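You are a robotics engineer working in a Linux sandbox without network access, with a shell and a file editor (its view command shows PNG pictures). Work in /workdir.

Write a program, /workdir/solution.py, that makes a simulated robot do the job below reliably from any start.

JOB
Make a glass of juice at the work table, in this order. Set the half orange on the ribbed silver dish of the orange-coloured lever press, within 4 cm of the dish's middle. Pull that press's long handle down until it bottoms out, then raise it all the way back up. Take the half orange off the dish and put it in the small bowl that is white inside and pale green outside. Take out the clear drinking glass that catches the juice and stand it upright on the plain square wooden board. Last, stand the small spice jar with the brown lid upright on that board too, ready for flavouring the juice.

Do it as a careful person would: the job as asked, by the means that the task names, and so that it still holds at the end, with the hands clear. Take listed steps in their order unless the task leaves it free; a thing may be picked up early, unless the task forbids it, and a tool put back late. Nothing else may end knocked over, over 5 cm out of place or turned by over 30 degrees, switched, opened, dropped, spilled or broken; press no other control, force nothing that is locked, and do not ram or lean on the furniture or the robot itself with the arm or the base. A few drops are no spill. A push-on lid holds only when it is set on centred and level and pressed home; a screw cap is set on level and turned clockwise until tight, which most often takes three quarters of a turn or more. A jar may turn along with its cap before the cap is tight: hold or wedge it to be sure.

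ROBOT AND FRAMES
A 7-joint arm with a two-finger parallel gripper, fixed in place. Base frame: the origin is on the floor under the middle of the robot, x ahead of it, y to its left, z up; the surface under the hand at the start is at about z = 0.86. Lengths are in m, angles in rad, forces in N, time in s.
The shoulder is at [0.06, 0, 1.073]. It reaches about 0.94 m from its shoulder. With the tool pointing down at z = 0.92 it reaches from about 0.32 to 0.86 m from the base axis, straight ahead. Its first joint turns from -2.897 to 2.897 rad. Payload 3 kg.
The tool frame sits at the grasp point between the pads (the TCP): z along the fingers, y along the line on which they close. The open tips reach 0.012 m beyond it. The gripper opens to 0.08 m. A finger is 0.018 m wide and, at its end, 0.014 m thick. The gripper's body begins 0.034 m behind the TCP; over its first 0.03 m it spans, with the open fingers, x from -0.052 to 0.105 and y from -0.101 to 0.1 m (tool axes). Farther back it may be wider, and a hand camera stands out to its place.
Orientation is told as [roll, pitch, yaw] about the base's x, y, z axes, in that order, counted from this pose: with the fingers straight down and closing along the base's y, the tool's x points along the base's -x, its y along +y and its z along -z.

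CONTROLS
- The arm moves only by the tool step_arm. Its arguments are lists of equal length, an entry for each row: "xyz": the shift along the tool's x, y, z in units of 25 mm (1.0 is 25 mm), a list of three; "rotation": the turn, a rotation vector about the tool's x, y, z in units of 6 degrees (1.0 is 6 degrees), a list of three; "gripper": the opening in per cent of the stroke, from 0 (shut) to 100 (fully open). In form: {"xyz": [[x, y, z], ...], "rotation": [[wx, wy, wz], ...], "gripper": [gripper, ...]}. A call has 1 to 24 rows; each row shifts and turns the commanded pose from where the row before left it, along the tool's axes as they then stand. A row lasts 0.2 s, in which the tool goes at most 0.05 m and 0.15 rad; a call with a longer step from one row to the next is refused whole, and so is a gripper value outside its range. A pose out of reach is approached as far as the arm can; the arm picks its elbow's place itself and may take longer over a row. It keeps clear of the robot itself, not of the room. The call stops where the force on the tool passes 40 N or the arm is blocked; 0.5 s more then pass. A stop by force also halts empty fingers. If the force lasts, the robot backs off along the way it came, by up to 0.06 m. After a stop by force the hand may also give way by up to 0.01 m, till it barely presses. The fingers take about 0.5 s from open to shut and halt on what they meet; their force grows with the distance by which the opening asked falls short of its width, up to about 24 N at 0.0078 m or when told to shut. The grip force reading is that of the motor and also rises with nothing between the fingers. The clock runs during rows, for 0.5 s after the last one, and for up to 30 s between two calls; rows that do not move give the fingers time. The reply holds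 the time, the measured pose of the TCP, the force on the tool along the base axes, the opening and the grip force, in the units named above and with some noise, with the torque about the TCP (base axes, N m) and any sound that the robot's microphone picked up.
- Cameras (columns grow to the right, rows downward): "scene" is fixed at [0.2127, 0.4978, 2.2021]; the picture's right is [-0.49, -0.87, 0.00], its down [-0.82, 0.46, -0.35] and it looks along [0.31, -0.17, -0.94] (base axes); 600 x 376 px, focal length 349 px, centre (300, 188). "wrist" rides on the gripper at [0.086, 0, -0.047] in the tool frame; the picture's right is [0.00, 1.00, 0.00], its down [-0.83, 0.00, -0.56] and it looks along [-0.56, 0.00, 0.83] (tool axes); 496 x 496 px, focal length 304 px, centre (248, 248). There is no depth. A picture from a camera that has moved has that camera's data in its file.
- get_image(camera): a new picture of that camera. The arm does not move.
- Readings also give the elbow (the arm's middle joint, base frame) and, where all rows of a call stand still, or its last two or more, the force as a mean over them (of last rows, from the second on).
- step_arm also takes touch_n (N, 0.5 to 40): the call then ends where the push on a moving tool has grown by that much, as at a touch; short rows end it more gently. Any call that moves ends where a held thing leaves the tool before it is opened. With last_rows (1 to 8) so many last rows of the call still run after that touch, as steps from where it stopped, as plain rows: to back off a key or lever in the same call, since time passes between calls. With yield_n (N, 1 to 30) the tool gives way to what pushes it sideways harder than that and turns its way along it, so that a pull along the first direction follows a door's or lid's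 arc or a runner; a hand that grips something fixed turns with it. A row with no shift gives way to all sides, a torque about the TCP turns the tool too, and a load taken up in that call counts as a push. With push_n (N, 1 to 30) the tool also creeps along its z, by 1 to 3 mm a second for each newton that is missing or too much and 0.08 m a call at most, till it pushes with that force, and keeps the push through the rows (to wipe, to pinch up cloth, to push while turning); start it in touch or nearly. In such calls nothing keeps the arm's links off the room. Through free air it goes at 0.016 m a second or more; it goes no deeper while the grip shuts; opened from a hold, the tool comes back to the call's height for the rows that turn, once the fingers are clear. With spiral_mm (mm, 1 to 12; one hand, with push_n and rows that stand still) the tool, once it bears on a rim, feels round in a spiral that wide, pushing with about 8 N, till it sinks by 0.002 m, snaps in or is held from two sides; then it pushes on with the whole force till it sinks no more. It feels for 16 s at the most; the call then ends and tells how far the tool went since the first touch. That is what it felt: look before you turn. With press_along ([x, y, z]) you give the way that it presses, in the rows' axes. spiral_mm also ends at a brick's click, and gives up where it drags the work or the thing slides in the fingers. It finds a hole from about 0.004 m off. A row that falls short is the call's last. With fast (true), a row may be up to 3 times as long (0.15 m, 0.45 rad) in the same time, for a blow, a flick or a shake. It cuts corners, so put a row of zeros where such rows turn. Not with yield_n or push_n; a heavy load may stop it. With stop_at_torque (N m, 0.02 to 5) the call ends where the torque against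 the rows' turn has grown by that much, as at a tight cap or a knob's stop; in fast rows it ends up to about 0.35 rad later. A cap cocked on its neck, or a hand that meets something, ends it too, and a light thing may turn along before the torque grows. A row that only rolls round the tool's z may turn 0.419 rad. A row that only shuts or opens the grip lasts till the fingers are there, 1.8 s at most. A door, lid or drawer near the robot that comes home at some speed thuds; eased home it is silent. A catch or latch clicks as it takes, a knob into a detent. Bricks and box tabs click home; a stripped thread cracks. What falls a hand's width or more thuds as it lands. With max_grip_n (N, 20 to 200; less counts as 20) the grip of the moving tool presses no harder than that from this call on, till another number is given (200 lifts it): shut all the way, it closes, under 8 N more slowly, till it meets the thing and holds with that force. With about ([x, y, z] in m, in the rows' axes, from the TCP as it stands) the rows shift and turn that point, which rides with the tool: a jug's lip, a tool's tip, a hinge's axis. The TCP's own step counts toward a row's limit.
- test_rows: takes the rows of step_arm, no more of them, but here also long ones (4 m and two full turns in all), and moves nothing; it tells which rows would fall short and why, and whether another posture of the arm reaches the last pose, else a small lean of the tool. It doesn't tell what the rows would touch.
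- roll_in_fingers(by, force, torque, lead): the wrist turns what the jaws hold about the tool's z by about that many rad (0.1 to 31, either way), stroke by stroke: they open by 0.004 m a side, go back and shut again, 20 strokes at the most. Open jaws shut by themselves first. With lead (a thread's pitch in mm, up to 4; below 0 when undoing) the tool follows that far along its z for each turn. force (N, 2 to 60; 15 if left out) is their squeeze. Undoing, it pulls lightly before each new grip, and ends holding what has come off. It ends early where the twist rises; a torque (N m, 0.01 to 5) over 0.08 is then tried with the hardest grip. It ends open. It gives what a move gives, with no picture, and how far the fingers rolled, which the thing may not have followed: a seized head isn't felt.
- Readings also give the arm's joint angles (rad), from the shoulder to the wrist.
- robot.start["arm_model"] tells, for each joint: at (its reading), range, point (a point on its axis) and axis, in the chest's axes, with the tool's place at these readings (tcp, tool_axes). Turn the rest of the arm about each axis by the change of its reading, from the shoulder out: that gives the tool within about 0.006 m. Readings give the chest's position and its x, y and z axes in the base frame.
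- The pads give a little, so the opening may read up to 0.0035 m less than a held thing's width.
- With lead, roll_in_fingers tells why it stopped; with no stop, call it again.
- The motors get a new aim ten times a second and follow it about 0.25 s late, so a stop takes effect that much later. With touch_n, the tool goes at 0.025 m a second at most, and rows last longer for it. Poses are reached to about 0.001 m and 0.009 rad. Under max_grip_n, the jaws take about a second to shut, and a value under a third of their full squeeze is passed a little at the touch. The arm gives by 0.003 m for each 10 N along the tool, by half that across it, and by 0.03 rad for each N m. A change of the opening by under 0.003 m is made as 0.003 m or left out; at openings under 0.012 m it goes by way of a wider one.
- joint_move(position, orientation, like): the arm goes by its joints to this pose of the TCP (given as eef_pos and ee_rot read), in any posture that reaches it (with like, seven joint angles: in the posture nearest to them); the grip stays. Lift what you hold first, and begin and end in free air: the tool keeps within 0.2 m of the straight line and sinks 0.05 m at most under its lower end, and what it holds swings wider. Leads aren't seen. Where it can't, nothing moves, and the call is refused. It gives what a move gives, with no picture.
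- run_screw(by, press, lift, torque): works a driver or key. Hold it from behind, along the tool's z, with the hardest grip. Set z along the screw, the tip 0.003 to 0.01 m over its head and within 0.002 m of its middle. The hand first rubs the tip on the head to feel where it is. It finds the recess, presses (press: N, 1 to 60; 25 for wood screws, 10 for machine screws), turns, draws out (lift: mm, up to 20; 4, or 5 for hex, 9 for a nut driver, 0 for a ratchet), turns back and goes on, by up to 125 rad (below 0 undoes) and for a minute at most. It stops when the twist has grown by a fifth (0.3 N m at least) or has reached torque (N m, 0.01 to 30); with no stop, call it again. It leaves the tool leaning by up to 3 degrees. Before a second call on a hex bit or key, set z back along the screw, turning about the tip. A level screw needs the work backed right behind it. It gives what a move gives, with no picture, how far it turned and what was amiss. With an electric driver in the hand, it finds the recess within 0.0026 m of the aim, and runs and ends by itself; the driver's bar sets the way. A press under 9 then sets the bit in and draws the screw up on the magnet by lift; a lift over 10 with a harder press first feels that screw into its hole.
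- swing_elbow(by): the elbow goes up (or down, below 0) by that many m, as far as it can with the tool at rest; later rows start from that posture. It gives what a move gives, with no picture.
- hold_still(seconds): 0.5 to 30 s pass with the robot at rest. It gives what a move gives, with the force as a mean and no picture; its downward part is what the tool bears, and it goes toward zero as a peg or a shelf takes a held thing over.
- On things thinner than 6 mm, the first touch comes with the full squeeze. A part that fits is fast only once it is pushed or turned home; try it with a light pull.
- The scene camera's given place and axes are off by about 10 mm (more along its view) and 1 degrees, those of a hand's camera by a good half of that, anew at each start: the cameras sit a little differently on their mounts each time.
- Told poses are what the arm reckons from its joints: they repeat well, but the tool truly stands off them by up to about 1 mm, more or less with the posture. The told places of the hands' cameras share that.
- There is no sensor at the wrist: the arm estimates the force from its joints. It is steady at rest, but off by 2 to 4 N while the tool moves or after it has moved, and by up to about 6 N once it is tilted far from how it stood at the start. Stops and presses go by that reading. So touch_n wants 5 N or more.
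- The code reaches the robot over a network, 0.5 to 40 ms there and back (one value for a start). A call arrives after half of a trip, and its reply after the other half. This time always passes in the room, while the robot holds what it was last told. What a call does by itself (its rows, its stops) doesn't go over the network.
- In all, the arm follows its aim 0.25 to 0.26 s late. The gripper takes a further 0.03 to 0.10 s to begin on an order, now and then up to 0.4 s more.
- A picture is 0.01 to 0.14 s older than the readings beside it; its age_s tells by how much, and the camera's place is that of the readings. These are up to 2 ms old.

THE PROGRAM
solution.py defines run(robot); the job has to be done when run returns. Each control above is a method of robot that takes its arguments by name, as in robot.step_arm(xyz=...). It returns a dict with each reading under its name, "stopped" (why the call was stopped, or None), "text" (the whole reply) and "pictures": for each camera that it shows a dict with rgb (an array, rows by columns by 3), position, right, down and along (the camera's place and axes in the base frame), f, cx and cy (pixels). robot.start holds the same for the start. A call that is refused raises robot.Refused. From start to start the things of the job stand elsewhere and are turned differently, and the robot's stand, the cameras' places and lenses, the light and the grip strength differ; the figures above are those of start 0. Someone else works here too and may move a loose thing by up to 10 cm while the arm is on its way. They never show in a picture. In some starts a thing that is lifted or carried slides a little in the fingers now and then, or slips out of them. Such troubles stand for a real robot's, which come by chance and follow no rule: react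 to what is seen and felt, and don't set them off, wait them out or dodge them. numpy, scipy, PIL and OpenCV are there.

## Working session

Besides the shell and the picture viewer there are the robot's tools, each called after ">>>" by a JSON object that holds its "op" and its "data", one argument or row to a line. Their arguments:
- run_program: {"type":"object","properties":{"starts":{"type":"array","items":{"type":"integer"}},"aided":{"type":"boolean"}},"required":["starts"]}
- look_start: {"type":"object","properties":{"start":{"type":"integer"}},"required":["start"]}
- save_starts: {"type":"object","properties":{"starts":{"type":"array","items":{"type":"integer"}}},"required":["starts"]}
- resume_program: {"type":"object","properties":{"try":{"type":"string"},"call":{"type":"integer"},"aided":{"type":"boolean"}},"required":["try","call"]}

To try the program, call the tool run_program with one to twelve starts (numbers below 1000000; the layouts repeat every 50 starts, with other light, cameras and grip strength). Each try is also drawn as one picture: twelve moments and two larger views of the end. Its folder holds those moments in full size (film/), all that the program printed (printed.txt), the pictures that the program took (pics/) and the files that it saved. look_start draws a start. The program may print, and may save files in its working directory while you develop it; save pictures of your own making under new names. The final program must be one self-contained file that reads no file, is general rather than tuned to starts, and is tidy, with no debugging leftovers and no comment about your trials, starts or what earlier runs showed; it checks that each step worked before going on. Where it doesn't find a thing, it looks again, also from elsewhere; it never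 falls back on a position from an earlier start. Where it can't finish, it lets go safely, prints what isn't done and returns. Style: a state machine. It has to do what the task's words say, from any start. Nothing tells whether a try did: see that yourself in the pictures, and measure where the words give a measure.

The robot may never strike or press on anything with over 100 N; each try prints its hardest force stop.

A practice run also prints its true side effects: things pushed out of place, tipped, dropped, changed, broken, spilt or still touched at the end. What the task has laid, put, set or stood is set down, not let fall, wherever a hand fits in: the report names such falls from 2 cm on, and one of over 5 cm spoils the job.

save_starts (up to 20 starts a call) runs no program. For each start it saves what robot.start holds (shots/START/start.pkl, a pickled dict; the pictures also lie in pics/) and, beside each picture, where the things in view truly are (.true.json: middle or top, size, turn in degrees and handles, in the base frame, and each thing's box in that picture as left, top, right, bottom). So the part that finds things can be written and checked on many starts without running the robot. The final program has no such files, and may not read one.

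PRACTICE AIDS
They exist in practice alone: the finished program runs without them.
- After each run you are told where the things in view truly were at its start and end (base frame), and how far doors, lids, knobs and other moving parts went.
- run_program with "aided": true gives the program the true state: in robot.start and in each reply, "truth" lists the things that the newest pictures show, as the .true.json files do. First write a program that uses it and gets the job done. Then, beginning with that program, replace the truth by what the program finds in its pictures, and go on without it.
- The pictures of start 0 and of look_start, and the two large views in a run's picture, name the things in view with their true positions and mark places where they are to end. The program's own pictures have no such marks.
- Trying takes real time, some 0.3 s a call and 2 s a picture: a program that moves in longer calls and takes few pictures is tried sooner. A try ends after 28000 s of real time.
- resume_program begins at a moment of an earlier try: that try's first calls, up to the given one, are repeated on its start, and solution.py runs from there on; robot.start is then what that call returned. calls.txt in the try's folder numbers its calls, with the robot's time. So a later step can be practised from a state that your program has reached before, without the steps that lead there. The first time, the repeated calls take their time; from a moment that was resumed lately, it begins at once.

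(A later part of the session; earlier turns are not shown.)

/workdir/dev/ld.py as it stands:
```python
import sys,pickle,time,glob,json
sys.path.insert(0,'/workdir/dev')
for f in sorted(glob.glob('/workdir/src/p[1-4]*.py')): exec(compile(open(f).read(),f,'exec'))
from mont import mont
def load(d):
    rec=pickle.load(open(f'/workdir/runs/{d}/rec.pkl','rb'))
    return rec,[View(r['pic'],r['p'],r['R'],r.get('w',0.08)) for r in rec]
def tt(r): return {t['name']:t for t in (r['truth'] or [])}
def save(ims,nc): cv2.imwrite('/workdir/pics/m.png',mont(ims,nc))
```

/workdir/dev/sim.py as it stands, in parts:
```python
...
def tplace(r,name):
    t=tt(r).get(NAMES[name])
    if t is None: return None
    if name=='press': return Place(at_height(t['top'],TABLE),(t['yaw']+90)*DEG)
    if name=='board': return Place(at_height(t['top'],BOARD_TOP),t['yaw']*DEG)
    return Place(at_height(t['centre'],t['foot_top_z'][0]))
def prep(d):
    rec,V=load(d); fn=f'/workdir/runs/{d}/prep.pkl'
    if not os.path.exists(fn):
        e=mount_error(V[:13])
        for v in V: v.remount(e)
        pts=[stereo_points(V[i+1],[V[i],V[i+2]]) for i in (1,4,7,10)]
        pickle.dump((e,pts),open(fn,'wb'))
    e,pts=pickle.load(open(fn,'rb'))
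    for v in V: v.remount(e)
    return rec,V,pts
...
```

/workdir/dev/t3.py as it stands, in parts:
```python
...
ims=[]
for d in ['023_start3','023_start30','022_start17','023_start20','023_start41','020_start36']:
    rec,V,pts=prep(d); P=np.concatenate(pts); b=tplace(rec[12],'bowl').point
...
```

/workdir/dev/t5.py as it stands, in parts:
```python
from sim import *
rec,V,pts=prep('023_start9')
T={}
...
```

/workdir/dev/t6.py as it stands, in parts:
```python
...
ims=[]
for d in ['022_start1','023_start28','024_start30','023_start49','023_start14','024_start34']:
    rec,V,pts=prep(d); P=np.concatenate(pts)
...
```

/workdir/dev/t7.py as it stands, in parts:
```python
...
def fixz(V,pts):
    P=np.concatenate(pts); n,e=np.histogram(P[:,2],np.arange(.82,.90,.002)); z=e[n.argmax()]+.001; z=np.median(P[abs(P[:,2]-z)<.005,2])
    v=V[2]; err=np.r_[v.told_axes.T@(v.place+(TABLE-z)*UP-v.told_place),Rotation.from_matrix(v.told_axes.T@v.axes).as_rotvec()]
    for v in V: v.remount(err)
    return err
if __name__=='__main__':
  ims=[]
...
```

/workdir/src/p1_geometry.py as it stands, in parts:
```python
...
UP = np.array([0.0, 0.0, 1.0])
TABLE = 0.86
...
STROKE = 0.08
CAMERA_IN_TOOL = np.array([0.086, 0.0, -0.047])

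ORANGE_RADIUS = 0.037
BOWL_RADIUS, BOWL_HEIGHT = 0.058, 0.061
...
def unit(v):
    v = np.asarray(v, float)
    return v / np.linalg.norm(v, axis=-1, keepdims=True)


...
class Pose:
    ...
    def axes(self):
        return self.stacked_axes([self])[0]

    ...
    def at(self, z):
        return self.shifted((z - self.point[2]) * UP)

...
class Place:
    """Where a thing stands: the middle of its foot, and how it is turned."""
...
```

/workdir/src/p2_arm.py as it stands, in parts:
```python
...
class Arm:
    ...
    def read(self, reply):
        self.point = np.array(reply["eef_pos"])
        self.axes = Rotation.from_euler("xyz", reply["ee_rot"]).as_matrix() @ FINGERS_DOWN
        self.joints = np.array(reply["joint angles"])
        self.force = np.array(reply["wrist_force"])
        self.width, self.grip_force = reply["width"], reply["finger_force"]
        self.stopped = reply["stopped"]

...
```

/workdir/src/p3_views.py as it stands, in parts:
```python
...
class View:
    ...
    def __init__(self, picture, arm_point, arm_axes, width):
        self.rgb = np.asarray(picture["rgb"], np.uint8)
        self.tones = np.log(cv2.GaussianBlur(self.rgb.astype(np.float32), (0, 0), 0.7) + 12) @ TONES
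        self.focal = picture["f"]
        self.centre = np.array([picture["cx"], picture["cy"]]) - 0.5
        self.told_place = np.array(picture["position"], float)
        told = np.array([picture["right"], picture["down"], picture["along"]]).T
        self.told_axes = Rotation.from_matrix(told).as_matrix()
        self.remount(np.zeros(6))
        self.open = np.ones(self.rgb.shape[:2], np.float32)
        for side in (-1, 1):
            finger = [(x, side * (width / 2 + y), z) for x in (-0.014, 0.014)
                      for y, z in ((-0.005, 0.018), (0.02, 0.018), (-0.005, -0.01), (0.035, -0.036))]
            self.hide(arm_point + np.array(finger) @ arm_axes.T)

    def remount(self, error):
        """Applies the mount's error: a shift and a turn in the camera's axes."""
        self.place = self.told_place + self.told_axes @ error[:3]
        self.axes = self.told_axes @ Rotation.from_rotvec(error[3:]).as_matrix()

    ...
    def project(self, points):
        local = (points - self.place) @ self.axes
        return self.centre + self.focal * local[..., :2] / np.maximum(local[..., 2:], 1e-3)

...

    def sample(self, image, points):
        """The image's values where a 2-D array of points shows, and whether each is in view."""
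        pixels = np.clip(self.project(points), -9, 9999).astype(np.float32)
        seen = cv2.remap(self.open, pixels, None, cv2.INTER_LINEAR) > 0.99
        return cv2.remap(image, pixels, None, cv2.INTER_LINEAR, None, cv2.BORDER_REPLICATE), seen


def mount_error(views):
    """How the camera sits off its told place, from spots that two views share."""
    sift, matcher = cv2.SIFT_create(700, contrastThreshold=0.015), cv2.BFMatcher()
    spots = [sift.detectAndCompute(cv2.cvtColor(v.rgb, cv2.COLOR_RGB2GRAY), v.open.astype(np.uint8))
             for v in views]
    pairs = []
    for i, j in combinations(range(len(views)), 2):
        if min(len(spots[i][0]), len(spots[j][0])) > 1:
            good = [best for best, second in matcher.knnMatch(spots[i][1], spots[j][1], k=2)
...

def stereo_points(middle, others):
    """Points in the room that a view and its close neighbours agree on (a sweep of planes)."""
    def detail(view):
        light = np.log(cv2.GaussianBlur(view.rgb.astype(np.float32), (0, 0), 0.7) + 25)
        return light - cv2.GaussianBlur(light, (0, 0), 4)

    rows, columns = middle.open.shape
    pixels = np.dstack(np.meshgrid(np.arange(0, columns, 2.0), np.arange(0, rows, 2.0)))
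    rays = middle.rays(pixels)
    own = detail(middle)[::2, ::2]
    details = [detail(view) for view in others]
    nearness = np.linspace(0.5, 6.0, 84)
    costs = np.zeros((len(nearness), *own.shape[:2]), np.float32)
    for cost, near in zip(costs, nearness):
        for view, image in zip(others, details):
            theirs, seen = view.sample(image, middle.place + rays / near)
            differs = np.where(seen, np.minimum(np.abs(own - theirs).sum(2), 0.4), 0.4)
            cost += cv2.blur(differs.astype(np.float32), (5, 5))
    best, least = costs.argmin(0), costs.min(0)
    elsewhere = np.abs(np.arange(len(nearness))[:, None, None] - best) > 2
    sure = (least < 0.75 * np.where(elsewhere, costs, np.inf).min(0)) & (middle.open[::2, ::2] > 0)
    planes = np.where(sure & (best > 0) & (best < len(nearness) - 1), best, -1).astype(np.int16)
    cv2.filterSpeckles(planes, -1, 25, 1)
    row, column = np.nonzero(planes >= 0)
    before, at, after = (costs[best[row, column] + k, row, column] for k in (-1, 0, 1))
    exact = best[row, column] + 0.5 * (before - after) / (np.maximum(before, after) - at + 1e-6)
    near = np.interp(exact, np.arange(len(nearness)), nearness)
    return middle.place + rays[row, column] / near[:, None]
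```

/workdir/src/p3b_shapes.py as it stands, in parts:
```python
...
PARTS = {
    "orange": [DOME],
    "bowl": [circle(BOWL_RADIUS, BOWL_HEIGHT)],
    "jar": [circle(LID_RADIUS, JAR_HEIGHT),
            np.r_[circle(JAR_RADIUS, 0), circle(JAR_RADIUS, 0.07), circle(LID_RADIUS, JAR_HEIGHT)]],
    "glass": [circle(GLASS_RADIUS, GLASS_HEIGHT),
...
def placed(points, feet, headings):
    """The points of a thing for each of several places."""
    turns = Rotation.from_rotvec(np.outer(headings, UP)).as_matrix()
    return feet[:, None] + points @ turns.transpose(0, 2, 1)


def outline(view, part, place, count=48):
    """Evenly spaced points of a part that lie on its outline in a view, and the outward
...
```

View /workdir/pics/m.png

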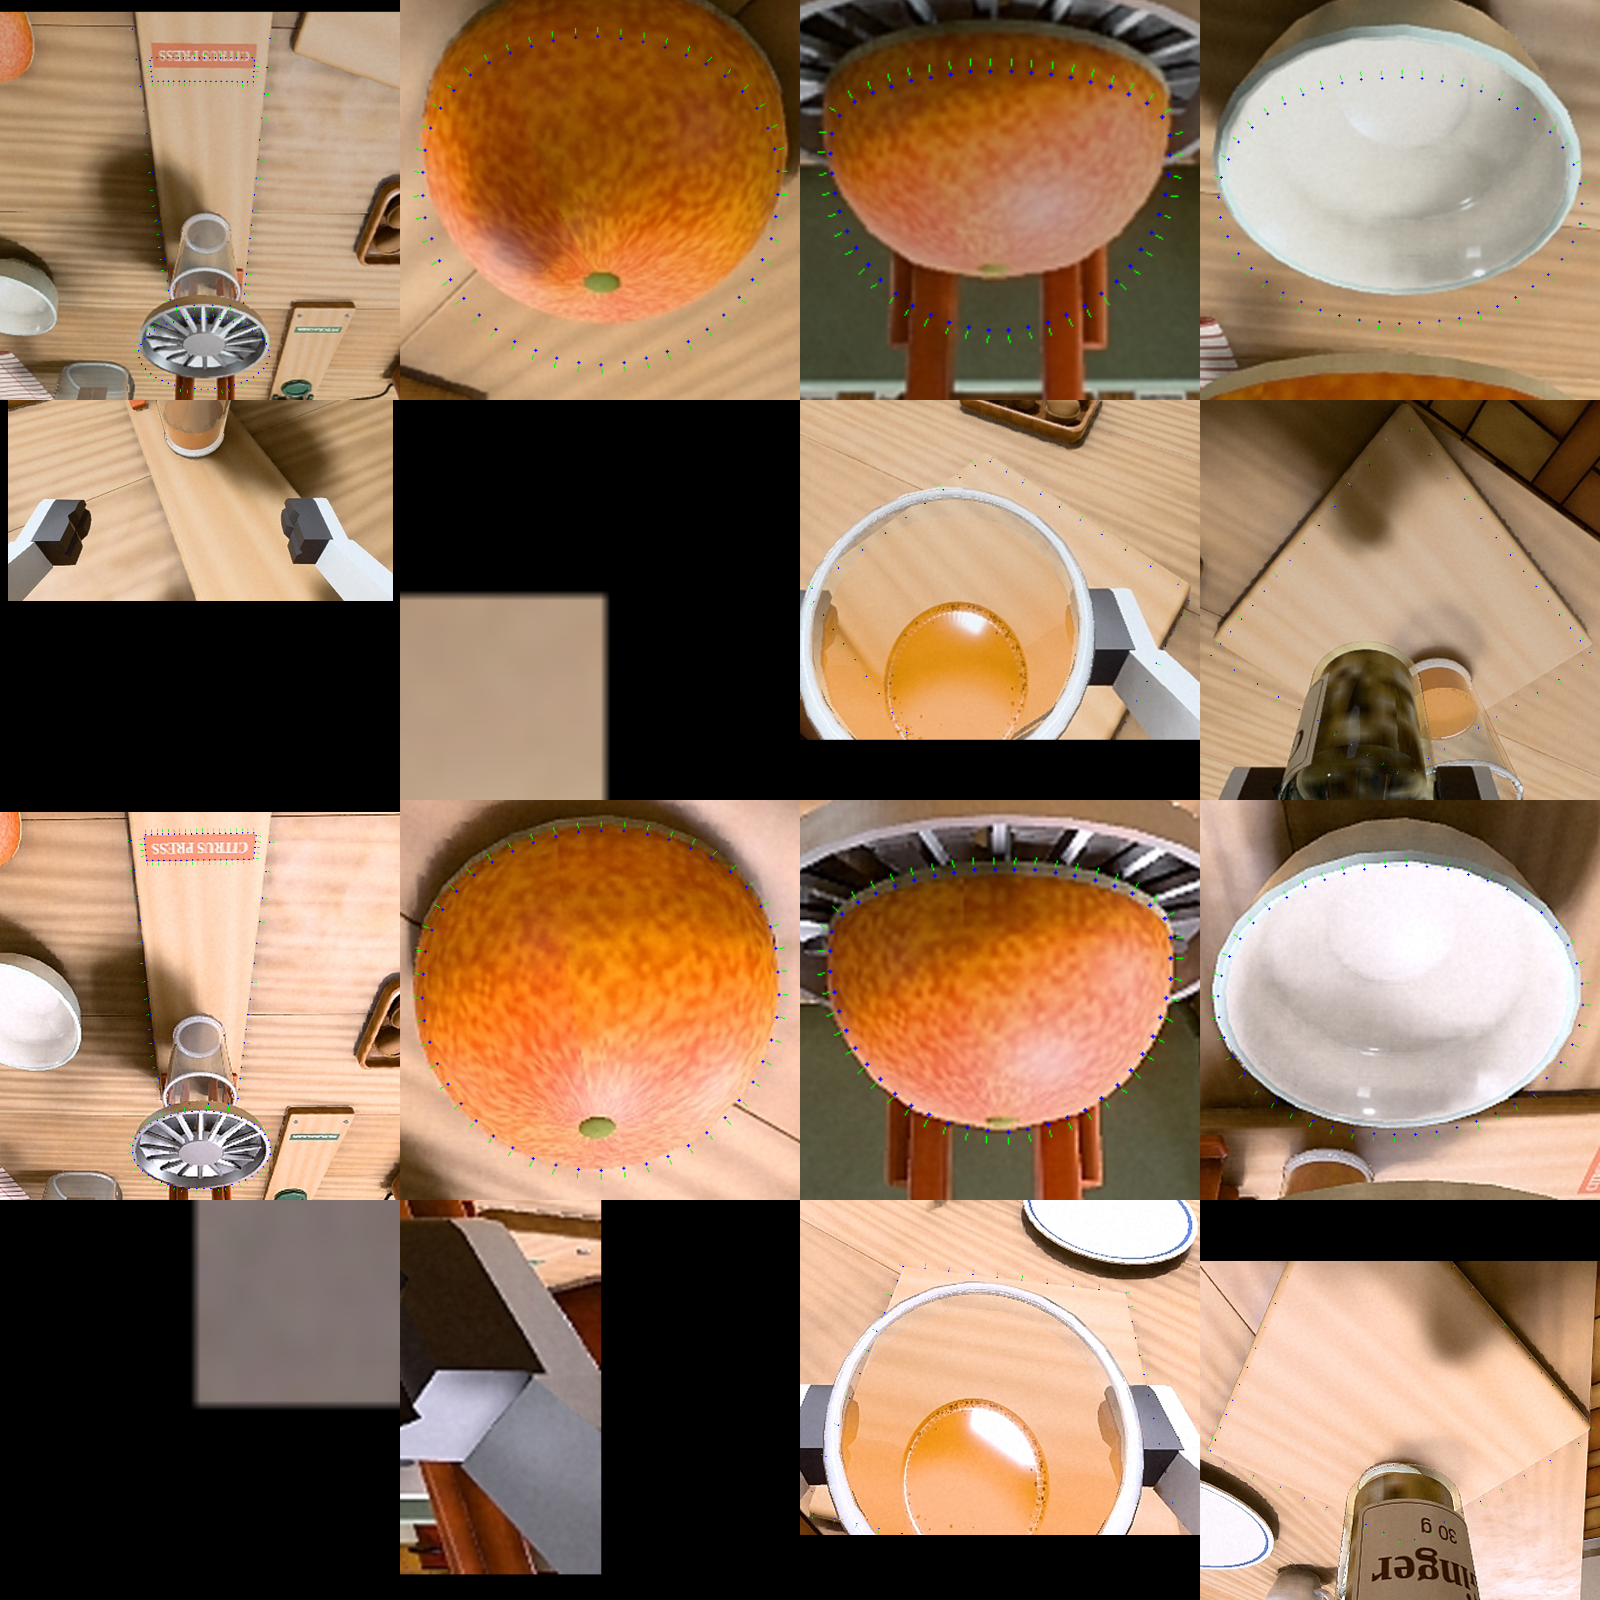

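```bash
cd /workdir; python - <<'E'
p='src/p3_views.py'; s=open(p).read()
a=s.index("def mount_error"); b=s.index("def stereo_points")
s=s[:a]+'''def shared_spots(views):
    """Spots seen in three views or more, as rows of: spot, view, column and row."""
    sift, matcher = cv2.SIFT_create(900, contrastThreshold=0.015), cv2.BFMatcher()
    found = [sift.detectAndCompute(cv2.cvtColor(v.rgb, cv2.COLOR_RGB2GRAY), v.open.astype(np.uint8))
             for v in views]
    tracks = {}
    for i, j in product(range(1, len(views), 3), range(len(views))):
        if min(len(found[i][0]), len(found[j][0])) > 1:
            for best, second in matcher.knnMatch(found[i][1], found[j][1], k=2):
                if best.distance < 0.75 * second.distance:
                    sighting = (j, *found[j][0][best.trainIdx].pt)
                    tracks.setdefault((i, best.queryIdx), []).append(sighting)
    long_tracks = [track for track in tracks.values() if len(track) > 3]
    return np.array([(k, *sighting) for k, track in enumerate(long_tracks) for sighting in track])


def mount_error(views):
    """The shift and turn of the camera on its mount that let the rays to each spot meet."""
    spots = shared_spots(views)
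    spot, view = spots[:, :2].astype(int).T
    focal = views[0].focal
    local = unit(np.c_[spots[:, 2:] - 0.25 - views[0].centre, np.full(len(spots), focal)])
    told_places = np.array([v.told_place for v in views])[view]
    told_axes = np.array([v.told_axes for v in views])[view]

    def misses(error, weights):
        places = told_places + told_axes @ error[:3]
        rays = (told_axes @ Rotation.from_rotvec(error[3:]).apply(local)[..., None])[..., 0]
        across = weights[:, None, None] * (np.eye(3) - rays[:, :, None] * rays[:, None])
        left, right = np.zeros((spot[-1] + 1, 3, 3)), np.zeros((spot[-1] + 1, 3, 1))
        np.add.at(left, spot, across)
        np.add.at(right, spot, across @ places[..., None])
        meeting = np.linalg.solve(left + 1e-12 * np.eye(3), right)[spot, :, 0]
        return focal * (unit(meeting - places) - rays)

    error, usual, weights = np.zeros(6), np.repeat([0.005, 0.01], 3), np.ones(len(spots))
    for spread in (30, 10, 5, 3, 2, 1.5, 1, 1):
        weights = 1 / (1 + (misses(error, weights) ** 2).sum(1) / spread ** 2) ** 2
        if spread < 10:
            error = least_squares(
                lambda e: np.r_[(misses(e, weights) * np.sqrt(weights)[:, None]).ravel(), e / usual],
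                error, x_scale=usual, max_nfev=3).x
    return error


'''+s[b:]
open(p,'w').write(s)
E
cat >> src/p3b_shapes.py <<'E'


def edge_support(views, parts, place, feet, headings, reach):
    """For each of several places near a given one: how clearly, from 0 to 1, the views show a
    change of tone across the parts' outlines."""
    total, count = np.zeros(len(feet)), 1e-6
    for view, part in product(views, parts):
        points, outward = outline(view, part, place)
        pixels = view.project(placed(points, feet, headings))
        (inside, seen), (outside, also) = (view.at(view.tones, pixels + side * reach * outward)
                                           for side in (-1, 1))
        change = ((inside - outside) * (seen & also)[..., None]).reshape(len(feet), -1, 3, 3).mean(2)
        strength = np.linalg.norm(change * [1, 1, 1.5], axis=-1)
        total += (strength / (strength + 0.2)).sum(1)
        count += (seen & also).mean(0).sum() / 3
    return total / count


def fit(views, parts, place, span=0.018, swing=0.0):
    """The place near the given one that the views bear out best, and its support."""
    distance = np.mean([np.linalg.norm(view.place - place.point) for view in views])
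    for step in (span / 5, span / 12, span / 36):
        shifts = np.arange(-5, 6) * step
        turns = np.arange(-3, 4) * step / 0.12 if swing else [0.0]
        trials = np.array(list(product(shifts, shifts, [0], turns)))
        feet, headings = place.point + trials[:, :3], place.heading + trials[:, 3]
        reach = max(1.5, step * views[0].focal / distance)
        support = edge_support(views, parts, place, feet, headings, reach)
        place = Place(feet[support.argmax()], headings[support.argmax()])
    return place, support.max()
E
python - <<'E'
p='/workdir/src/p3_views.py'; s=open(p).read()
a=s.index("    def sample"); b=s.index("def shared_spots")
s=s[:a]+'''    def at(self, image, pixels):
        """The image's values at a 2-D array of pixels, and whether each is in view."""
        pixels = np.clip(pixels, -9, 9999).astype(np.float32)
        seen = cv2.remap(self.open, pixels, None, cv2.INTER_LINEAR) > 0.99
        return cv2.remap(image, pixels, None, cv2.INTER_LINEAR, None, cv2.BORDER_REPLICATE), seen


'''+s[b:]
s=s.replace("view.sample(image, middle.place + rays / near)","view.at(image, view.project(middle.place + rays / near))")
open(p,'w').write(s)
E
cat > dev/t8.py <<'E'
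from sim import *
from t7 import fixz
D=['022_start1','022_start17','023_start0','023_start14','023_start18','023_start2','023_start20','023_start28','023_start3','023_start34','023_start49','023_start9','024_start24','026_start36','026_start41','023_start30']
def vis(v,n,pl): return np.mean([v.at(v.open,v.project(placed(outline(v,p,pl)[0],pl.point[None],[pl.heading])))[1].mean() for p in PARTS[n][:1]])
def report(rec,V):
    o=''
    for ks,n,kt in ((range(1,13),'press',12),([13],'press',13),(range(1,13),'orange',12),([14],'orange',14),([17],'orange',17),([18],'bowl',18),([20],'glass',19),([23],'jar',22)):
        if max(ks)>=len(rec): continue
        t=tplace(rec[kt],n); vs=[V[k] for k in ks if vis(V[k],n,t)>.7]
        if not vs: o+=' |    --    '; continue
        f,s=fit(vs,PARTS[n],t,swing=n=='press'); d=f.point-t.point; r=vs[0].axes[:,0]; a=np.cross(UP,r)
        o+=f' |{d@r*1000:5.1f}{d@a*1000:5.1f}'
    return o
if __name__=='__main__':
  for d in D:
    rec,V=load(d); t0=time.time(); e=mount_error(V[1:13]+V[:1]+V[13:13+int(sys.argv[1])][:1] if int(sys.argv[1]) else V[1:13]+V[:1]) if 0 else mount_error(V[1:13]+V[:1]); t1=time.time()-t0
    for v in V: v.remount(e)
    pts=[stereo_points(V[i+1],[V[i],V[i+2]]) for i in (1,4,7,10)]
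    e2=fixz(V,pts); print(f'{d[4:]:8s}',f'{t1:.1f}s',(e2*1000).round().astype(int),f'dz{np.linalg.norm(e2-e)*1000:3.0f}',report(rec,V))
E
cd dev; python t8.py 0
```

```text
start1   1.0s [ 5 -6 -4  6  6  2] dz 11  |  2.8  1.7 |  0.0  5.6 | -1.2  1.0 |  0.3  4.4 | -1.0  8.1 | -0.4  8.3 |  1.0  8.5 | -0.2  4.6
start17  0.9s [-1 -3 -2 -2  1 -3] dz  5  |  3.6  0.4 | -1.0  1.5 |  0.6  0.4 |  0.0  2.6 | -0.0 -4.1 | -0.2  5.4 | -0.4  3.7 | -0.5 -0.1
start0   1.0s [-2  3  1  1  2 -9] dz  7  |  4.1 -0.7 | -2.6  3.6 |  0.4 -0.3 |  0.9  4.1 | -2.6  2.5 | -1.1  7.8 |  1.1  5.5 | -1.4  4.4
start14  1.2s [ -4  -2   3  -2 -10   1] dz  3  |  3.5  1.1 |  0.0 -1.0 | -0.3  1.6 | -0.8 -0.0 |  0.5 -4.1 | -1.2  3.0 |  0.3  3.0 | -0.4 -1.4
start18  1.1s [ 5 -3 -2 -7  0  3] dz  5  |  2.9  0.3 |  0.5  1.5 |  0.4 -0.3 |  0.0  0.0 |  2.1 -0.5 |  1.0  4.1 |  1.3  1.7 |  0.5 -0.0
start2   1.1s [-2 -3 -5 -2 -5  9] dz  7  |  3.2  0.7 |  0.5  1.0 | -0.3 -0.4 |  0.5  1.0 |  1.0 -1.0 |  0.2  3.3 |  0.6  3.3 |  0.0  0.0
start20  1.2s [-1 -5 -5  0  1 -5] dz  5  |  4.7  0.4 | -2.1  2.6 |  2.3 -1.3 |  0.6  0.3 | -1.5  1.6 |  1.2  6.7 |  1.8  3.2 |  2.0  2.0
start28  1.2s [ 2  0  4 -1  5 10] dz  5  |  8.9  2.7 | -1.2 -8.3 |  3.0  2.1 |  2.1 -1.6 |  0.3 -9.7 | -0.2 -2.1 | -1.4 -5.0 | -0.3 -4.1
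start3   1.2s [ -2   1   2 -14   7  -2] dz  1  |  3.7  2.9 |  2.1 -3.1 |  1.5  3.4 |  0.2 -3.0 |  4.1 -6.2 |  0.6 -0.8 | -1.3 -1.7 |  2.0 -2.0
start34  1.1s [ 1 -3 -1 -8 10  5] dz  2  |  2.4  2.8 |  0.5 -1.6 | -0.9  1.1 | -2.0  0.5 |  0.5 -4.6 |  0.1  2.0 | -1.4  1.6 | -1.5 -0.8
start49  1.1s [ 1  7 -5 -5  9  1] dz  4  |  4.1  3.6 | -0.5  0.0 |  0.0  2.2 |  1.3  0.9 | -1.0  0.5 | -1.5  5.1 |  0.5  2.3 | -0.0 -0.1
start9   1.1s [ -3  -2 -13   3  -6   1] dz 11  |  3.8  1.5 |  0.5  5.6 | -0.1  1.4 |  1.4  3.4 |  1.0  4.2 |  1.7  7.7 |  2.0  5.0 |  1.3  2.7
start24  1.1s [ -5  -1 -12 -10  -1   1] dz  7  |  2.1  4.2 |  2.1  1.0 | -2.7  3.5 | -2.2  3.4 |  1.6  0.5 |  0.8  8.4 | -1.9  3.9 |  1.5  1.5
start36  1.1s [ -9   0 -10  -3  -3  -4] dz  8  |  4.2  1.8 | -1.5  2.0 |  0.3  2.1 | -0.8  4.1 | -1.5  3.0 | -2.5  7.9 |  0.3  6.3 | -0.5  2.0
start41  1.1s [ 5 -6 -1 -6 -1 -6] dz  3  |  1.4  0.1 |  0.5  2.0 | -0.3 -0.4 |  0.3  2.6 |  0.5  1.4 |  0.5  0.2 |  1.7  2.0 | -0.1  2.1
start30  1.1s [-2 -1 10  4 -2  0] dz  1  |  2.0  2.3 |  1.8 -2.6 | -1.1  0.1 | -0.4 -1.8 |  2.6 -5.5 |  0.8 -0.1 |  0.5  0.5 |  0.9 -1.7
```

```bash
cd /workdir; cat > dev/t9.py <<'E'
from sim import *
from t8 import report,D
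def full(views,free):
    spots = shared_spots(views); spot, view = spots[:, :2].astype(int).T; focal = views[0].focal
    told_places = np.array([v.told_place for v in views])[view]; told_axes = np.array([v.told_axes for v in views])[view]
    def misses(error, weights):
        xy=(spots[:, 2:] - 0.25 - views[0].centre)/focal/(1+error[6]); xy=xy*(1+error[7]*(xy**2).sum(1))[:,None]
        local=unit(np.c_[xy,np.ones(len(xy))])
        places = told_places + told_axes @ error[:3]
        rays = (told_axes @ Rotation.from_rotvec(error[3:6]).apply(local)[..., None])[..., 0]
        across = weights[:, None, None] * (np.eye(3) - rays[:, :, None] * rays[:, None])
        left, right = np.zeros((spot[-1] + 1, 3, 3)), np.zeros((spot[-1] + 1, 3, 1))
        np.add.at(left, spot, across); np.add.at(right, spot, across @ places[..., None])
        meeting = np.linalg.solve(left + 1e-12 * np.eye(3), right)[spot, :, 0]
        misses.m=meeting
        return focal * (unit(meeting - places) - rays)
    error, usual, weights = np.zeros(8), np.r_[np.repeat([0.005, 0.01], 3),[.02 if free else 1e-7]*2], np.ones(len(spots))
    for spread in (30, 10, 5, 3, 2, 1.5, 1, 1,1):
        weights = 1 / (1 + (misses(error, weights) ** 2).sum(1) / spread ** 2) ** 2
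        if spread < 10: error = least_squares(lambda e: np.r_[(misses(e, weights) * np.sqrt(weights)[:, None]).ravel(), e / usual], error, x_scale=usual, max_nfev=4).x
    m=np.linalg.norm(misses(error,weights),axis=1); z=misses.m[weights>.5,2]
    return error,np.median(m),np.median(z[abs(z)<.06]),np.bincount(view[weights>.5],minlength=len(views))
if __name__=='__main__':
  for d in ['022_start1','023_start9','023_start28','023_start0','023_start3']:
    rec,V=load(d)
    for vs,free in ((V[1:]+V[:1],0),(V[1:]+V[:1],1),(V[1:13],1)):
        e,m,z,n=full(vs,free)
        for v in V: v.remount(e[:6])
        print(d[4:],(e*1000).round().astype(int),round(m,2),'floor',round(z,3),report(rec,V) if not free else '')
    if d.endswith('3'): print(n)
E
cd dev; python t9.py
```

```text
start1 [ 5 -2 -1  6  6  0  0  0] 1.41 floor 0.001  |  0.4 -1.0 | -1.0  0.0 | -2.4 -1.4 | -0.2 -1.8 | -1.0 -4.1 | -0.7  2.1 |  0.4 -0.9 | -0.5 -0.5
start1 [ 5 -1 -3  7  6  0  4 -3] 1.38 floor -0.01 
start1 [10 -2  2  6  8 12 18 -4] 0.4 floor -0.044 
start9 [-3  0 -6  1 -6 -1  0  0] 8.76 floor -0.01  |  3.3 -0.8 |  0.5 -1.0 | -0.1  0.7 |  1.5 -2.2 |  0.5  1.5 |  1.2  1.7 |  1.6 -5.1 |  0.6 -1.6
start9 [-3  0 -6  1 -6 -1  1  0] 8.73 floor -0.01 
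start9 [-1  1 -1  3 -5  4  1  2] 0.31 floor -0.023 
start28 [ 0 -3  5 -1  6 10  0  0] 0.42 floor -0.021  |  8.1  5.7 | -3.3 -6.2 |  2.5  5.3 |  1.2  0.1 | -2.1 -2.8 |  0.3  5.6 | -3.1 -0.8 | -2.2  1.9
start28 [ 0 -4  7 -2  5 10 -1  3] 0.42 floor -0.016 
start28 [ 0  1 -1  0  2  4 17  2] 0.32 floor -0.04 
start0 [ -2   5   5   1   2 -10   0   0] 0.89 floor 0.006  |  3.8 -1.9 | -2.6 -1.0 |  0.1 -0.7 |  1.4  0.4 | -3.1  0.5 | -1.1  3.8 |  1.1  1.8 | -1.6  2.7
start0 [ -2   6   1   3   2 -10   7  -1] 0.89 floor -0.006 
start0 [-1  2 -2  3  2 -7 -7  1] 0.25 floor 0.02 
start3 [ -2   0   7 -13   7  -2   0   0] 1.01 floor -0.015  |  4.4  4.4 |  1.6 -5.7 |  1.7  5.3 | -0.0 -4.4 |  2.6 -2.1 |  0.7 -2.7 | -4.5 -6.4 |  1.0  1.5
start3 [ -2  -1  11 -14   7  -1  -6  -1] 0.95 floor -0.006 
start3 [ -3   1   0 -16   7  -3  13  -1] 0.25 floor -0.026 
[ 45  58  63 116 149 140 202 229 218 130 138 148]
```

```bash
cd /workdir; cat > dev/t10.py <<'E'
from sim import *
ims=[]
for d in ['022_start1','023_start9','023_start28','023_start0','023_start3','022_start17']:
    rec,V=load(d); m=np.mean([v.tones for v in V[1:13]],0); rgb=np.exp(m@np.linalg.inv(TONES))-12
    im=np.clip(rgb*1.2,0,255).astype(np.uint8)[310:470,:,::-1]; im=cv2.resize(im,None,fx=1.6,fy=1.6,interpolation=cv2.INTER_CUBIC); ims.append(im)
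    r=rec[2]; print(d,r['w'],(r['R'].T@(V[2].told_place-r['p'])).round(4),(r['R'].T@V[2].told_axes).round(4)[:,2])
save(ims,2)
E
cd dev; python t10.py
```

```text
022_start1 0.0802 [ 0.0847 -0.0011 -0.0466] [-5.634e-01 -5.000e-04  8.262e-01]
023_start9 0.08 [ 0.084  -0.0004 -0.0471] [-5.627e-01  6.000e-04  8.266e-01]
023_start28 0.08 [ 0.0844  0.001  -0.047 ] [-5.627e-01  4.000e-04  8.266e-01]
023_start0 0.0799 [ 0.0846  0.0011 -0.0468] [-5.621e-01  3.000e-04  8.271e-01]
023_start3 0.08 [ 0.0857  0.     -0.0452] [-0.5627  0.0016  0.8266]
022_start17 0.0801 [ 0.085   0.001  -0.0463] [-5.643e-01  6.000e-04  8.256e-01]
```

View /workdir/pics/m.png

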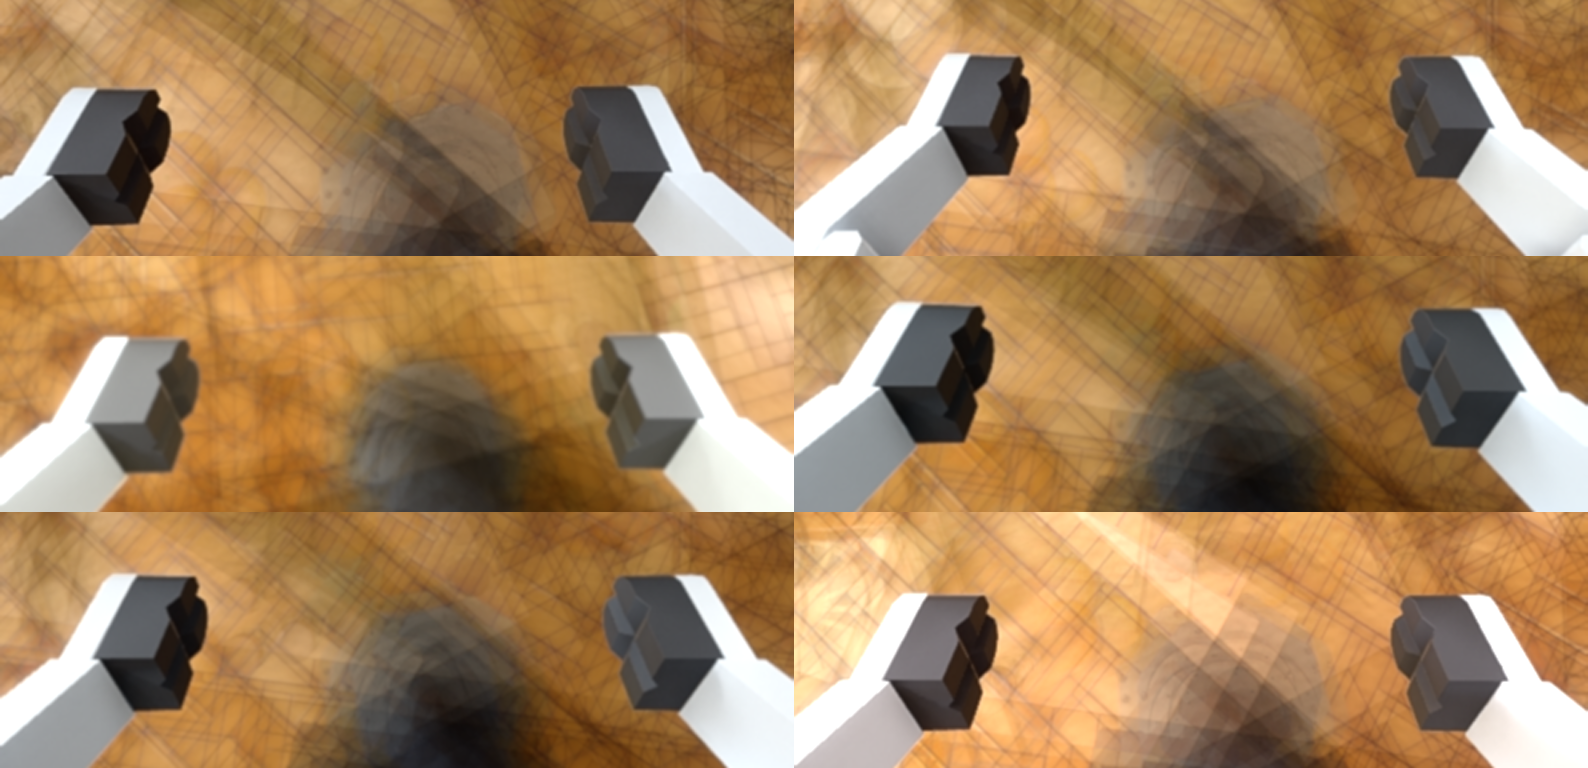

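```bash
cd /workdir; cat > dev/t11.py <<'E'
from sim import *
from t8 import report,D
from t9 import full
def marks(views):
    warmth=np.mean([v.tones[...,1] for v in views],0)
    grey=(warmth<0.5*np.median(warmth[320:460])).astype(np.uint8); grey[:320]=0; grey[:,165:-165]=0
    lab=cv2.connectedComponents(cv2.morphologyEx(grey,cv2.MORPH_OPEN,np.ones((5,5),np.uint8)))[1]; out=[]
    for col,side in ((5,1),(-5,-1)):
        r,c=np.nonzero(lab==lab[470,col]); out+=[np.sort(r)[20],side*np.sort(side*c)[-8]]
    return out
rows=[]
for d in D:
    rec,V=load(d); m=marks(V[1:13]); e=full(V[1:]+V[:1],0)[0][:6]
    v=V[2]; v.remount(e); r=rec[2]
    rel=np.array([x['R'].T@(u.told_place-x['p']) for x,u in zip(rec,V)])
    c=r['R'].T@(v.place-r['p']); ray=lambda px:r['R'].T@v.rays(np.array(px,float))
    o=[]
    for row,col,s in ((m[0],m[1],-1),(m[2],m[3],1)):
        a=ray([col+s*30,row]); p=c+a*(0.009-c[0])/a[0]; b=ray([col,row+30]); q=c+b*(0-c[0])/b[0]; o+=[p[2],q[1]]
    rows.append(o); print(d[4:],m,(np.array(o)*1000).round(1),(rel.std(0)*1000).round(2),r['w'])
print(np.median(rows,0),np.std(rows,0))
E
cd dev; python t11.py
```

```text
start1 [np.int64(365), np.int64(89), np.int64(364), np.int64(354)] [  7.9 -42.5   8.   36. ] [1.04 0.75 0.48] 0.0802
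start17 [np.int64(361), np.int64(111), np.int64(363), np.int64(377)] [  9.5 -40.3   9.   38.5] [0.6  0.68 0.37] 0.0801
start0 [np.int64(339), np.int64(120), np.int64(343), np.int64(380)] [ 10.2 -36.6   9.7  37.5] [0.98 0.92 0.5 ] 0.0799
start14 [np.int64(362), np.int64(119), np.int64(364), np.int64(393)] [ 10.  -40.1   9.5  37.6] [0.58 0.74 0.35] 0.08
start18 [np.int64(360), np.int64(110), np.int64(359), np.int64(358)] [  9.7 -37.7   9.5  36. ] [1.26 0.74 0.62] 0.0802
start2 [np.int64(355), np.int64(128), np.int64(354), np.int64(377)] [  9.  -40.3   8.8  37.4] [0.41 0.55 0.24] 0.08
start20 [np.int64(360), np.int64(116), np.int64(362), np.int64(370)] [ 10.2 -39.5  10.1  37.9] [1.33 0.72 0.7 ] 0.0801
start28 [np.int64(360), np.int64(117), np.int64(358), np.int64(372)] [ 13.2 -37.   12.8  37.5] [0.62 0.76 0.37] 0.08
start3 [np.int64(349), np.int64(125), np.int64(350), np.int64(378)] [ 14.6 -37.1  14.1  36.3] [0.45 0.75 0.46] 0.08
start34 [np.int64(361), np.int64(104), np.int64(359), np.int64(365)] [ 11.2 -42.5  10.9  36.4] [0.52 0.88 0.27] 0.0799
start49 [np.int64(325), np.int64(162), np.int64(325), np.int64(332)] [  9.6 -23.7   9.5  28.1] [0.96 0.89 0.56] 0.08
start9 [np.int64(344), np.int64(136), np.int64(345), np.int64(375)] [  9.1 -39.3   9.1  36.4] [1.55 0.75 0.72] 0.08
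start24 [np.int64(337), np.int64(146), np.int64(338), np.int64(373)] [ 11.  -38.9  10.6  37.1] [0.79 0.97 0.51] 0.0801
start36 [np.int64(336), np.int64(156), np.int64(339), np.int64(387)] [ 10.8 -36.8  10.4  37.3] [0.55 0.92 0.3 ] 0.0801
start41 [np.int64(365), np.int64(92), np.int64(368), np.int64(353)] [  8.1 -41.5   7.7  36.1] [1.26 0.55 0.56] 0.0799
start30 [np.int64(372), np.int64(117), np.int64(372), np.int64(394)] [ 11.  -38.7  11.   36.4] [0.39 0.49 0.24] 0.0799
[ 0.01010946 -0.03910553  0.00958027  0.03675228] [0.00166464 0.00418931 0.00159407 0.00226051]
```

```bash
cd /workdir; cat > dev/t12.py <<'E'
from sim import *
from t8 import report,D
from t9 import full
rec,V=load('023_start9')
for k in (0,1,2,3,4,5,8,11,13,14,15,17,18,20,23,27):
    x,u=rec[k],V[k]; print(k,((u.told_place-x['p']-x['R']@CAMERA_IN_TOOL)*1000).round(1),(Rotation.from_matrix(x['R'].T@u.told_axes@V[0].told_axes.T@rec[0]['R']).as_rotvec()*1000).round(1),x['pic'].get('age_s'))
for d in ['022_start1','023_start9','023_start3','023_start28']:
    rec,V=load(d)
    for mode in (0,1):
        if mode:
            M=rec[0]['R'].T@V[0].told_axes
            for x,u in zip(rec,V): u.told_place=x['p']+x['R']@CAMERA_IN_TOOL; u.told_axes=x['R']@M
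        e,m,z,n=full(V[1:13],0); print(d,mode,(e[:6]*1000).round(1),round(m,3),round(z,4),n.sum())
E
cd dev; python t12.py
```

```text
0 [-1.2 -0.4 -1.3] [-0.  0.  0.] 0.077
1 [-1.5 -0.4 -1.6] [-1.3 -0.9 -2.1] 0.072
2 [-1.3 -0.7 -1.4] [-0.8 -0.1 -2.2] 0.081
3 [-1.7 -0.4 -1.4] [-2.7  0.5 -2. ] 0.099
4 [-1.8 -0.4 -1.7] [-2.   0.9 -1.4] 0.093
5 [-1.6 -0.6 -1.3] [-1.4  1.5 -1.8] 0.088
8 [-1.5 -0.5 -1.5] [-0.7  0.6 -0.8] 0.098
11 [-1.8 -0.1 -1.6] [-0.7  2.5 -0.7] 0.096
13 [-1.1 -0.7 -1.1] [ 0.4 -1.7 -1.2] 0.096
14 [-1.2 -0.3 -1.3] [-1.8  1.1 -2.1] 0.081
15 [-0.9 -0.6 -1.3] [-0.1 -0.2 -1.2] 0.073
17 [-1.2 -0.4 -1.5] [ 1.  -1.8 -0.9] 0.084
18 [-1.1 -0.3 -1.3] [ 0.5 -0.6 -0.6] 0.069
20 [-1.4 -0.2 -1.7] [-0.8  1.9 -1.1] 0.07
23 [-1.5 -0.5 -1.3] [-0.8  1.3 -0.5] 0.089
27 [-1.6 -0.7 -1.5] [-1.9  0.9 -1.7] 0.098
022_start1 0 [10.4 -3.   2.6  7.5  7.7 11.8] 0.405 -0.0087 1141
022_start1 1 [11.6 -3.7  0.7  8.4  9.3 17.8] 0.477 -0.0069 1110
023_start9 0 [-1.1  0.4 -0.5  1.9 -5.2  4.3] 0.307 -0.0213 1200
023_start9 1 [-0.6 -0.8 -1.6  1.3 -4.8  3.9] 0.392 -0.0223 1180
023_start3 0 [ -3.   -0.5   0.1 -15.1   7.2  -3.3] 0.252 -0.0011 1634
023_start3 1 [ -2.3  -0.9   0.4 -17.1   4.7  -6.5] 0.327 0.0037 1607
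023_start28 0 [ 0.3 -1.3 -0.3 -0.4  2.6  4.8] 0.324 -0.0109 1739
023_start28 1 [-1.8 -1.2 -1.1 -0.   1.7  0.7] 0.328 -0.009 1752
```

```bash
cd /workdir; cat > dev/t11.py <<'E'
from sim import *
from t8 import report,D
from t9 import full
import os
def marks(views):
    mean=np.mean([v.tones for v in views],0); out=[]
    for half in (mean,mean[:,::-1]):
        light,warmth=half[300:,:135,0],half[300:,:135,1]
        grey=cv2.morphologyEx((warmth<0.5*np.median(warmth[:30])).astype(np.uint8),cv2.MORPH_OPEN,np.ones((5,5),np.uint8))
        lab=cv2.connectedComponents(grey)[1]
        row=np.sort(np.nonzero(lab==lab[170,5])[0])[20]
        col=np.diff(light[row+3:row+8].mean(0)).argmin()+.5
        out.append((col,300+row))
    out[1]=(495-out[1][0],out[1][1])
    return np.array(out)
CAM=np.array([[0,1,0],[-.8265,0,-.563],[-.563,0,.8265]]).T
if __name__=='__main__':
  rows=[]; C={}
  for d in D:
    rec,V=load(d); m=marks(V[1:13]); e=full(V[1:]+V[:1],0)[0][:6]; C[d]=e
    v=V[2]; c=CAMERA_IN_TOOL+CAM@e[:3]; o=[]
    for px in m:
        a=CAM@Rotation.from_rotvec(e[3:]).apply(np.r_[(px-v.centre)/v.focal,1]); p=c+a*(0.009-c[0])/a[0]; o+=list(p[1:])
    rows.append(o); print(d[4:],m.ravel(),(np.array(o)*1000).round(1),round((o[2]-o[0])*1000,1))
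  print(np.median(rows,0),np.std(rows,0)); pickle.dump(C,open('C.pkl','wb'))
E
cd dev; python t11.py
```

```text
start1 [ 56.5 365.  396.5 364. ] [-50.6   8.5  49.7   8.5] 100.3
start17 [ 79.5 361.  420.5 362. ] [-50.3   9.5  50.1   9.5] 100.3
start0 [ 75.5 339.  429.5 343. ] [-50.   10.9  50.1  10.6] 100.2
start14 [ 87.5 361.  443.5 363. ] [-49.6  10.   50.1   9.7] 99.7
start18 [ 98.5 360.  400.5 359. ] [-40.1  10.   49.4  10. ] 89.6
start2 [ 97.5 355.  420.5 353. ] [-50.3   9.   50.1   9. ] 100.4
start20 [ 87.5 359.  410.5 361. ] [-49.1  10.4  49.   10.3] 98.1
start28 [110.5 360.  414.5 358. ] [-39.8  14.3  48.8  13.8] 88.6
start3 [ 82.5 348.  425.5 349. ] [-48.7  13.3  49.   12.8] 97.7
start34 [ 72.5 361.  406.5 358. ] [-50.2  10.   49.8  10.1] 100.0
start49 [ 81.5 325.  403.5 325. ] [-48.9  10.1  48.9   9.8] 97.8
start9 [107.5 344.  415.5 345. ] [-48.5  10.8  49.9  10.7] 98.4
start24 [113.5 337.  412.5 338. ] [-49.8   9.6  50.    9.3] 99.9
start36 [119.5 336.  431.5 339. ] [-49.9  10.7  50.2  10.1] 100.0
start41 [ 60.5 365.  396.5 367. ] [-50.4   9.4  49.8   9.6] 100.2
start30 [ 70.5 372.  446.5 373. ] [-49.7  10.   49.9   9.8] 99.6
[-0.04976563  0.01003619  0.0498498   0.00992423] [0.00327556 0.0014268  0.0004697  0.00128492]
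```

```bash
cd /workdir; python - <<'E'
p='src/p3_views.py'; s=open(p).read()
s=s.replace('''        self.remount(np.zeros(6))
''','''        self.tool_axes = arm_axes
        self.remount(np.zeros(6))
''')
s=s.replace('''def mount_error(views):
    """The shift and turn of the camera on its mount that let the rays to each spot meet."""
    spots = shared_spots(views)
''','''def finger_marks(views):
    """Where the dark pads meet the white fingers, at the tips. In the mean of many views the
    fingers stay sharp and grey before a warm blur."""
    mean, marks = np.mean([view.tones[300:] for view in views], 0), []
    for side in (1, -1):
        light, warmth, _ = np.moveaxis(mean[:, ::side][:, :145], -1, 0)
        grey = (warmth < 0.5 * np.median(warmth[:20])).astype(np.uint8)
        parts = cv2.connectedComponents(cv2.morphologyEx(grey, cv2.MORPH_OPEN, np.ones((5, 5))))[1]
        finger = parts == parts[170, 5]
        top = np.sort(np.nonzero(finger)[0])[20]
        outer = finger[top + 5].argmax()
        edge = outer + np.diff(light[top + 3:top + 8, outer:outer + 25].mean(0)).argmin() + 0.5
        marks.append((edge if side > 0 else mean.shape[1] - 1 - edge, 300 + top))
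    return np.array(marks)


def mount_error(views):
    """The shift and turn of the camera on its mount that let the rays to each spot meet, and
    that show the open fingers where they are."""
    spots, marks = shared_spots(views), finger_marks(views)
    tips = (FINGER_MARKS - CAMERA_IN_TOOL) @ views[0].tool_axes.T @ views[0].told_axes
''')
a=s.index("    error, usual, weights ="); b=s.index("def stereo_points")
s=s[:a]+'''    def residuals(error, weights):
        seen = Rotation.from_rotvec(-error[3:]).apply(tips - error[:3])
        off = views[0].centre + focal * seen[:, :2] / seen[:, 2:] - marks
        return np.r_[(misses(error, weights) * np.sqrt(weights)[:, None]).ravel(), 5 * off.ravel()]

    error, weights = np.zeros(6), np.ones(len(spots))
    for spread in (30, 10, 5, 3, 2, 1.5, 1, 1):
        weights = 1 / (1 + (misses(error, weights) ** 2).sum(1) / spread ** 2) ** 2
        if spread < 10:
            error = least_squares(residuals, error, x_scale=0.01, max_nfev=3, args=(weights,)).x
    return error


'''+s[b:]
open(p,'w').write(s)
p='src/p1_geometry.py'; s=open(p).read()
s=s.replace('''CAMERA_IN_TOOL = np.array([0.086, 0.0, -0.047])
''','''CAMERA_IN_TOOL = np.array([0.086, 0.0, -0.047])
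FINGER_MARKS = np.array([[0.009, -0.05, 0.01], [0.009, 0.05, 0.01]])  # on the open tips
''')
open(p,'w').write(s)
E
cat > dev/t13.py <<'E'
from sim import *
from t8 import report,D
for d in D:
    rec,V=load(d); e=mount_error(V[1:13])
    for v in V: v.remount(e)
    pts=[stereo_points(V[i+1],[V[i],V[i+2]]) for i in (1,4,7,10)]
    pickle.dump((e,pts),open(f'/workdir/runs/{d}/prep.pkl','wb'))
    P=np.concatenate(pts); n,ee=np.histogram(P[:,2],np.arange(.82,.90,.002)); z=ee[n.argmax()]+.001; z=np.median(P[abs(P[:,2]-z)<.005,2])
    print(f'{d[9:]:3s}',(e*1000).round().astype(int),f'dz{(z-TABLE)*1000:3.0f}',report(rec,V))
E
rm runs/*/prep.pkl; cd dev; python t13.py
```

```text
1   [ 6 -2  1  9  5  2] dz -5  |  2.4  0.6 |  0.0  1.0 | -0.8  0.6 |  0.2 -1.5 | -0.5  3.0 | -0.1  2.6 |  0.9  0.3 | -0.1  1.5
17  [-1 -2  2 -2  0 -4] dz -4  |  2.1  1.0 | -1.5 -1.0 |  1.1  0.9 | -0.3  0.4 | -0.5 -2.5 |  1.0 -1.1 | -0.3  1.9 | -1.0 -0.2
0   [ -2   6   5   4   1 -10] dz -3  |  3.6 -1.1 | -3.1 -0.5 |  0.4 -0.3 |  1.4  0.4 | -3.1 -0.5 | -1.2  3.7 |  0.7  0.7 | -1.6  2.7
14  [ -4  -1   5  -1 -11  -1] dz -2  |  2.4  1.4 | -1.0 -2.1 | -0.8  1.6 | -1.3 -1.7 |  0.0 -4.6 | -1.6  1.4 |  0.2  1.5 | -0.8 -2.5
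18  [ 4 -3  0 -7  0  2] dz -2  |  1.7  2.0 | -1.5  0.0 | -0.4  0.3 | -0.9 -1.3 |  0.5 -0.6 |  0.0  2.6 |  0.0  0.6 | -0.6 -1.1
2   [-3 -2 -3  0 -5 10] dz -1  |  2.0  1.7 |  0.0  0.0 | -0.4  0.3 |  0.3 -0.7 |  0.5 -2.0 | -0.1  1.6 |  0.4  1.8 | -0.2 -0.7
20  [-1 -3 -4  1 -1 -9] dz -2  |  3.5 -0.5 | -3.6  0.5 |  1.8 -1.5 | -0.2 -2.1 | -1.5 -1.5 |  0.8  3.6 |  1.0 -3.9 |  1.1 -1.3
28  [ 0 -2  0 -1  3  5] dz  3  |  6.2  3.6 | -3.7 -4.4 |  1.9  2.1 |  0.1  1.2 | -0.5 -8.3 | -2.8  1.2 | -1.7  3.2 | -2.2 -3.2
3   [ -3   1   2 -15   5  -6] dz -1  |  2.0  2.4 |  0.5 -4.1 |  0.1  3.3 | -0.6 -3.6 |  3.1 -6.2 | -0.9 -1.3 | -2.4 -2.0 |  0.9 -1.9
34  [ 1 -3  0 -8 10  6] dz -1  |  3.4  2.7 |  1.0 -2.6 | -0.4  1.1 | -1.9 -0.6 |  1.0 -5.6 |  0.5  1.0 | -1.4 -3.7 | -0.7 -1.5
49  [ 0  7 -4 -5  9 -1] dz -1  |  3.6  3.7 | -1.5 -0.5 |  0.7  2.1 |  0.8  0.7 | -1.0  1.0 | -2.6  5.0 |  0.2  1.9 | -0.5 -0.1
9   [-4  0 -8  3 -6 -1] dz -5  |  2.5  0.6 | -0.5  1.5 | -0.8  1.3 |  0.4 -0.9 | -0.5  1.1 |  0.3  3.0 |  1.4 -0.1 |  0.1 -1.5
24  [ -5   1 -11 -10  -2  -1] dz -3  |  1.2  3.1 |  2.0 -1.6 | -2.3  2.3 | -2.1  0.3 |  2.1 -3.1 |  1.2  3.5 | -2.9 -3.6 |  1.7 -0.8
36  [-9  3 -7 -1 -4 -5] dz -4  |  3.5  1.1 | -2.0 -2.1 |  0.2  1.5 | -0.5  0.0 | -1.5 -1.1 | -1.8  2.8 | -1.8 -3.4 | -1.1 -1.2
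41  [ 6 -4  0 -5 -1 -6] dz -1  |  0.4 -0.3 |  0.5 -0.0 | -0.6 -0.8 |  0.5 -0.2 |  0.5 -1.1 |  0.9 -1.3 |  1.7 -0.5 |  0.1  0.5
30  [-3 -1 10  5 -2 -1] dz  1  |  0.5  2.7 |  0.7 -1.4 | -1.8  1.1 | -1.4 -0.6 |  1.5 -4.3 |  0.0  1.4 | -0.4  1.6 |  0.2 -1.8
```

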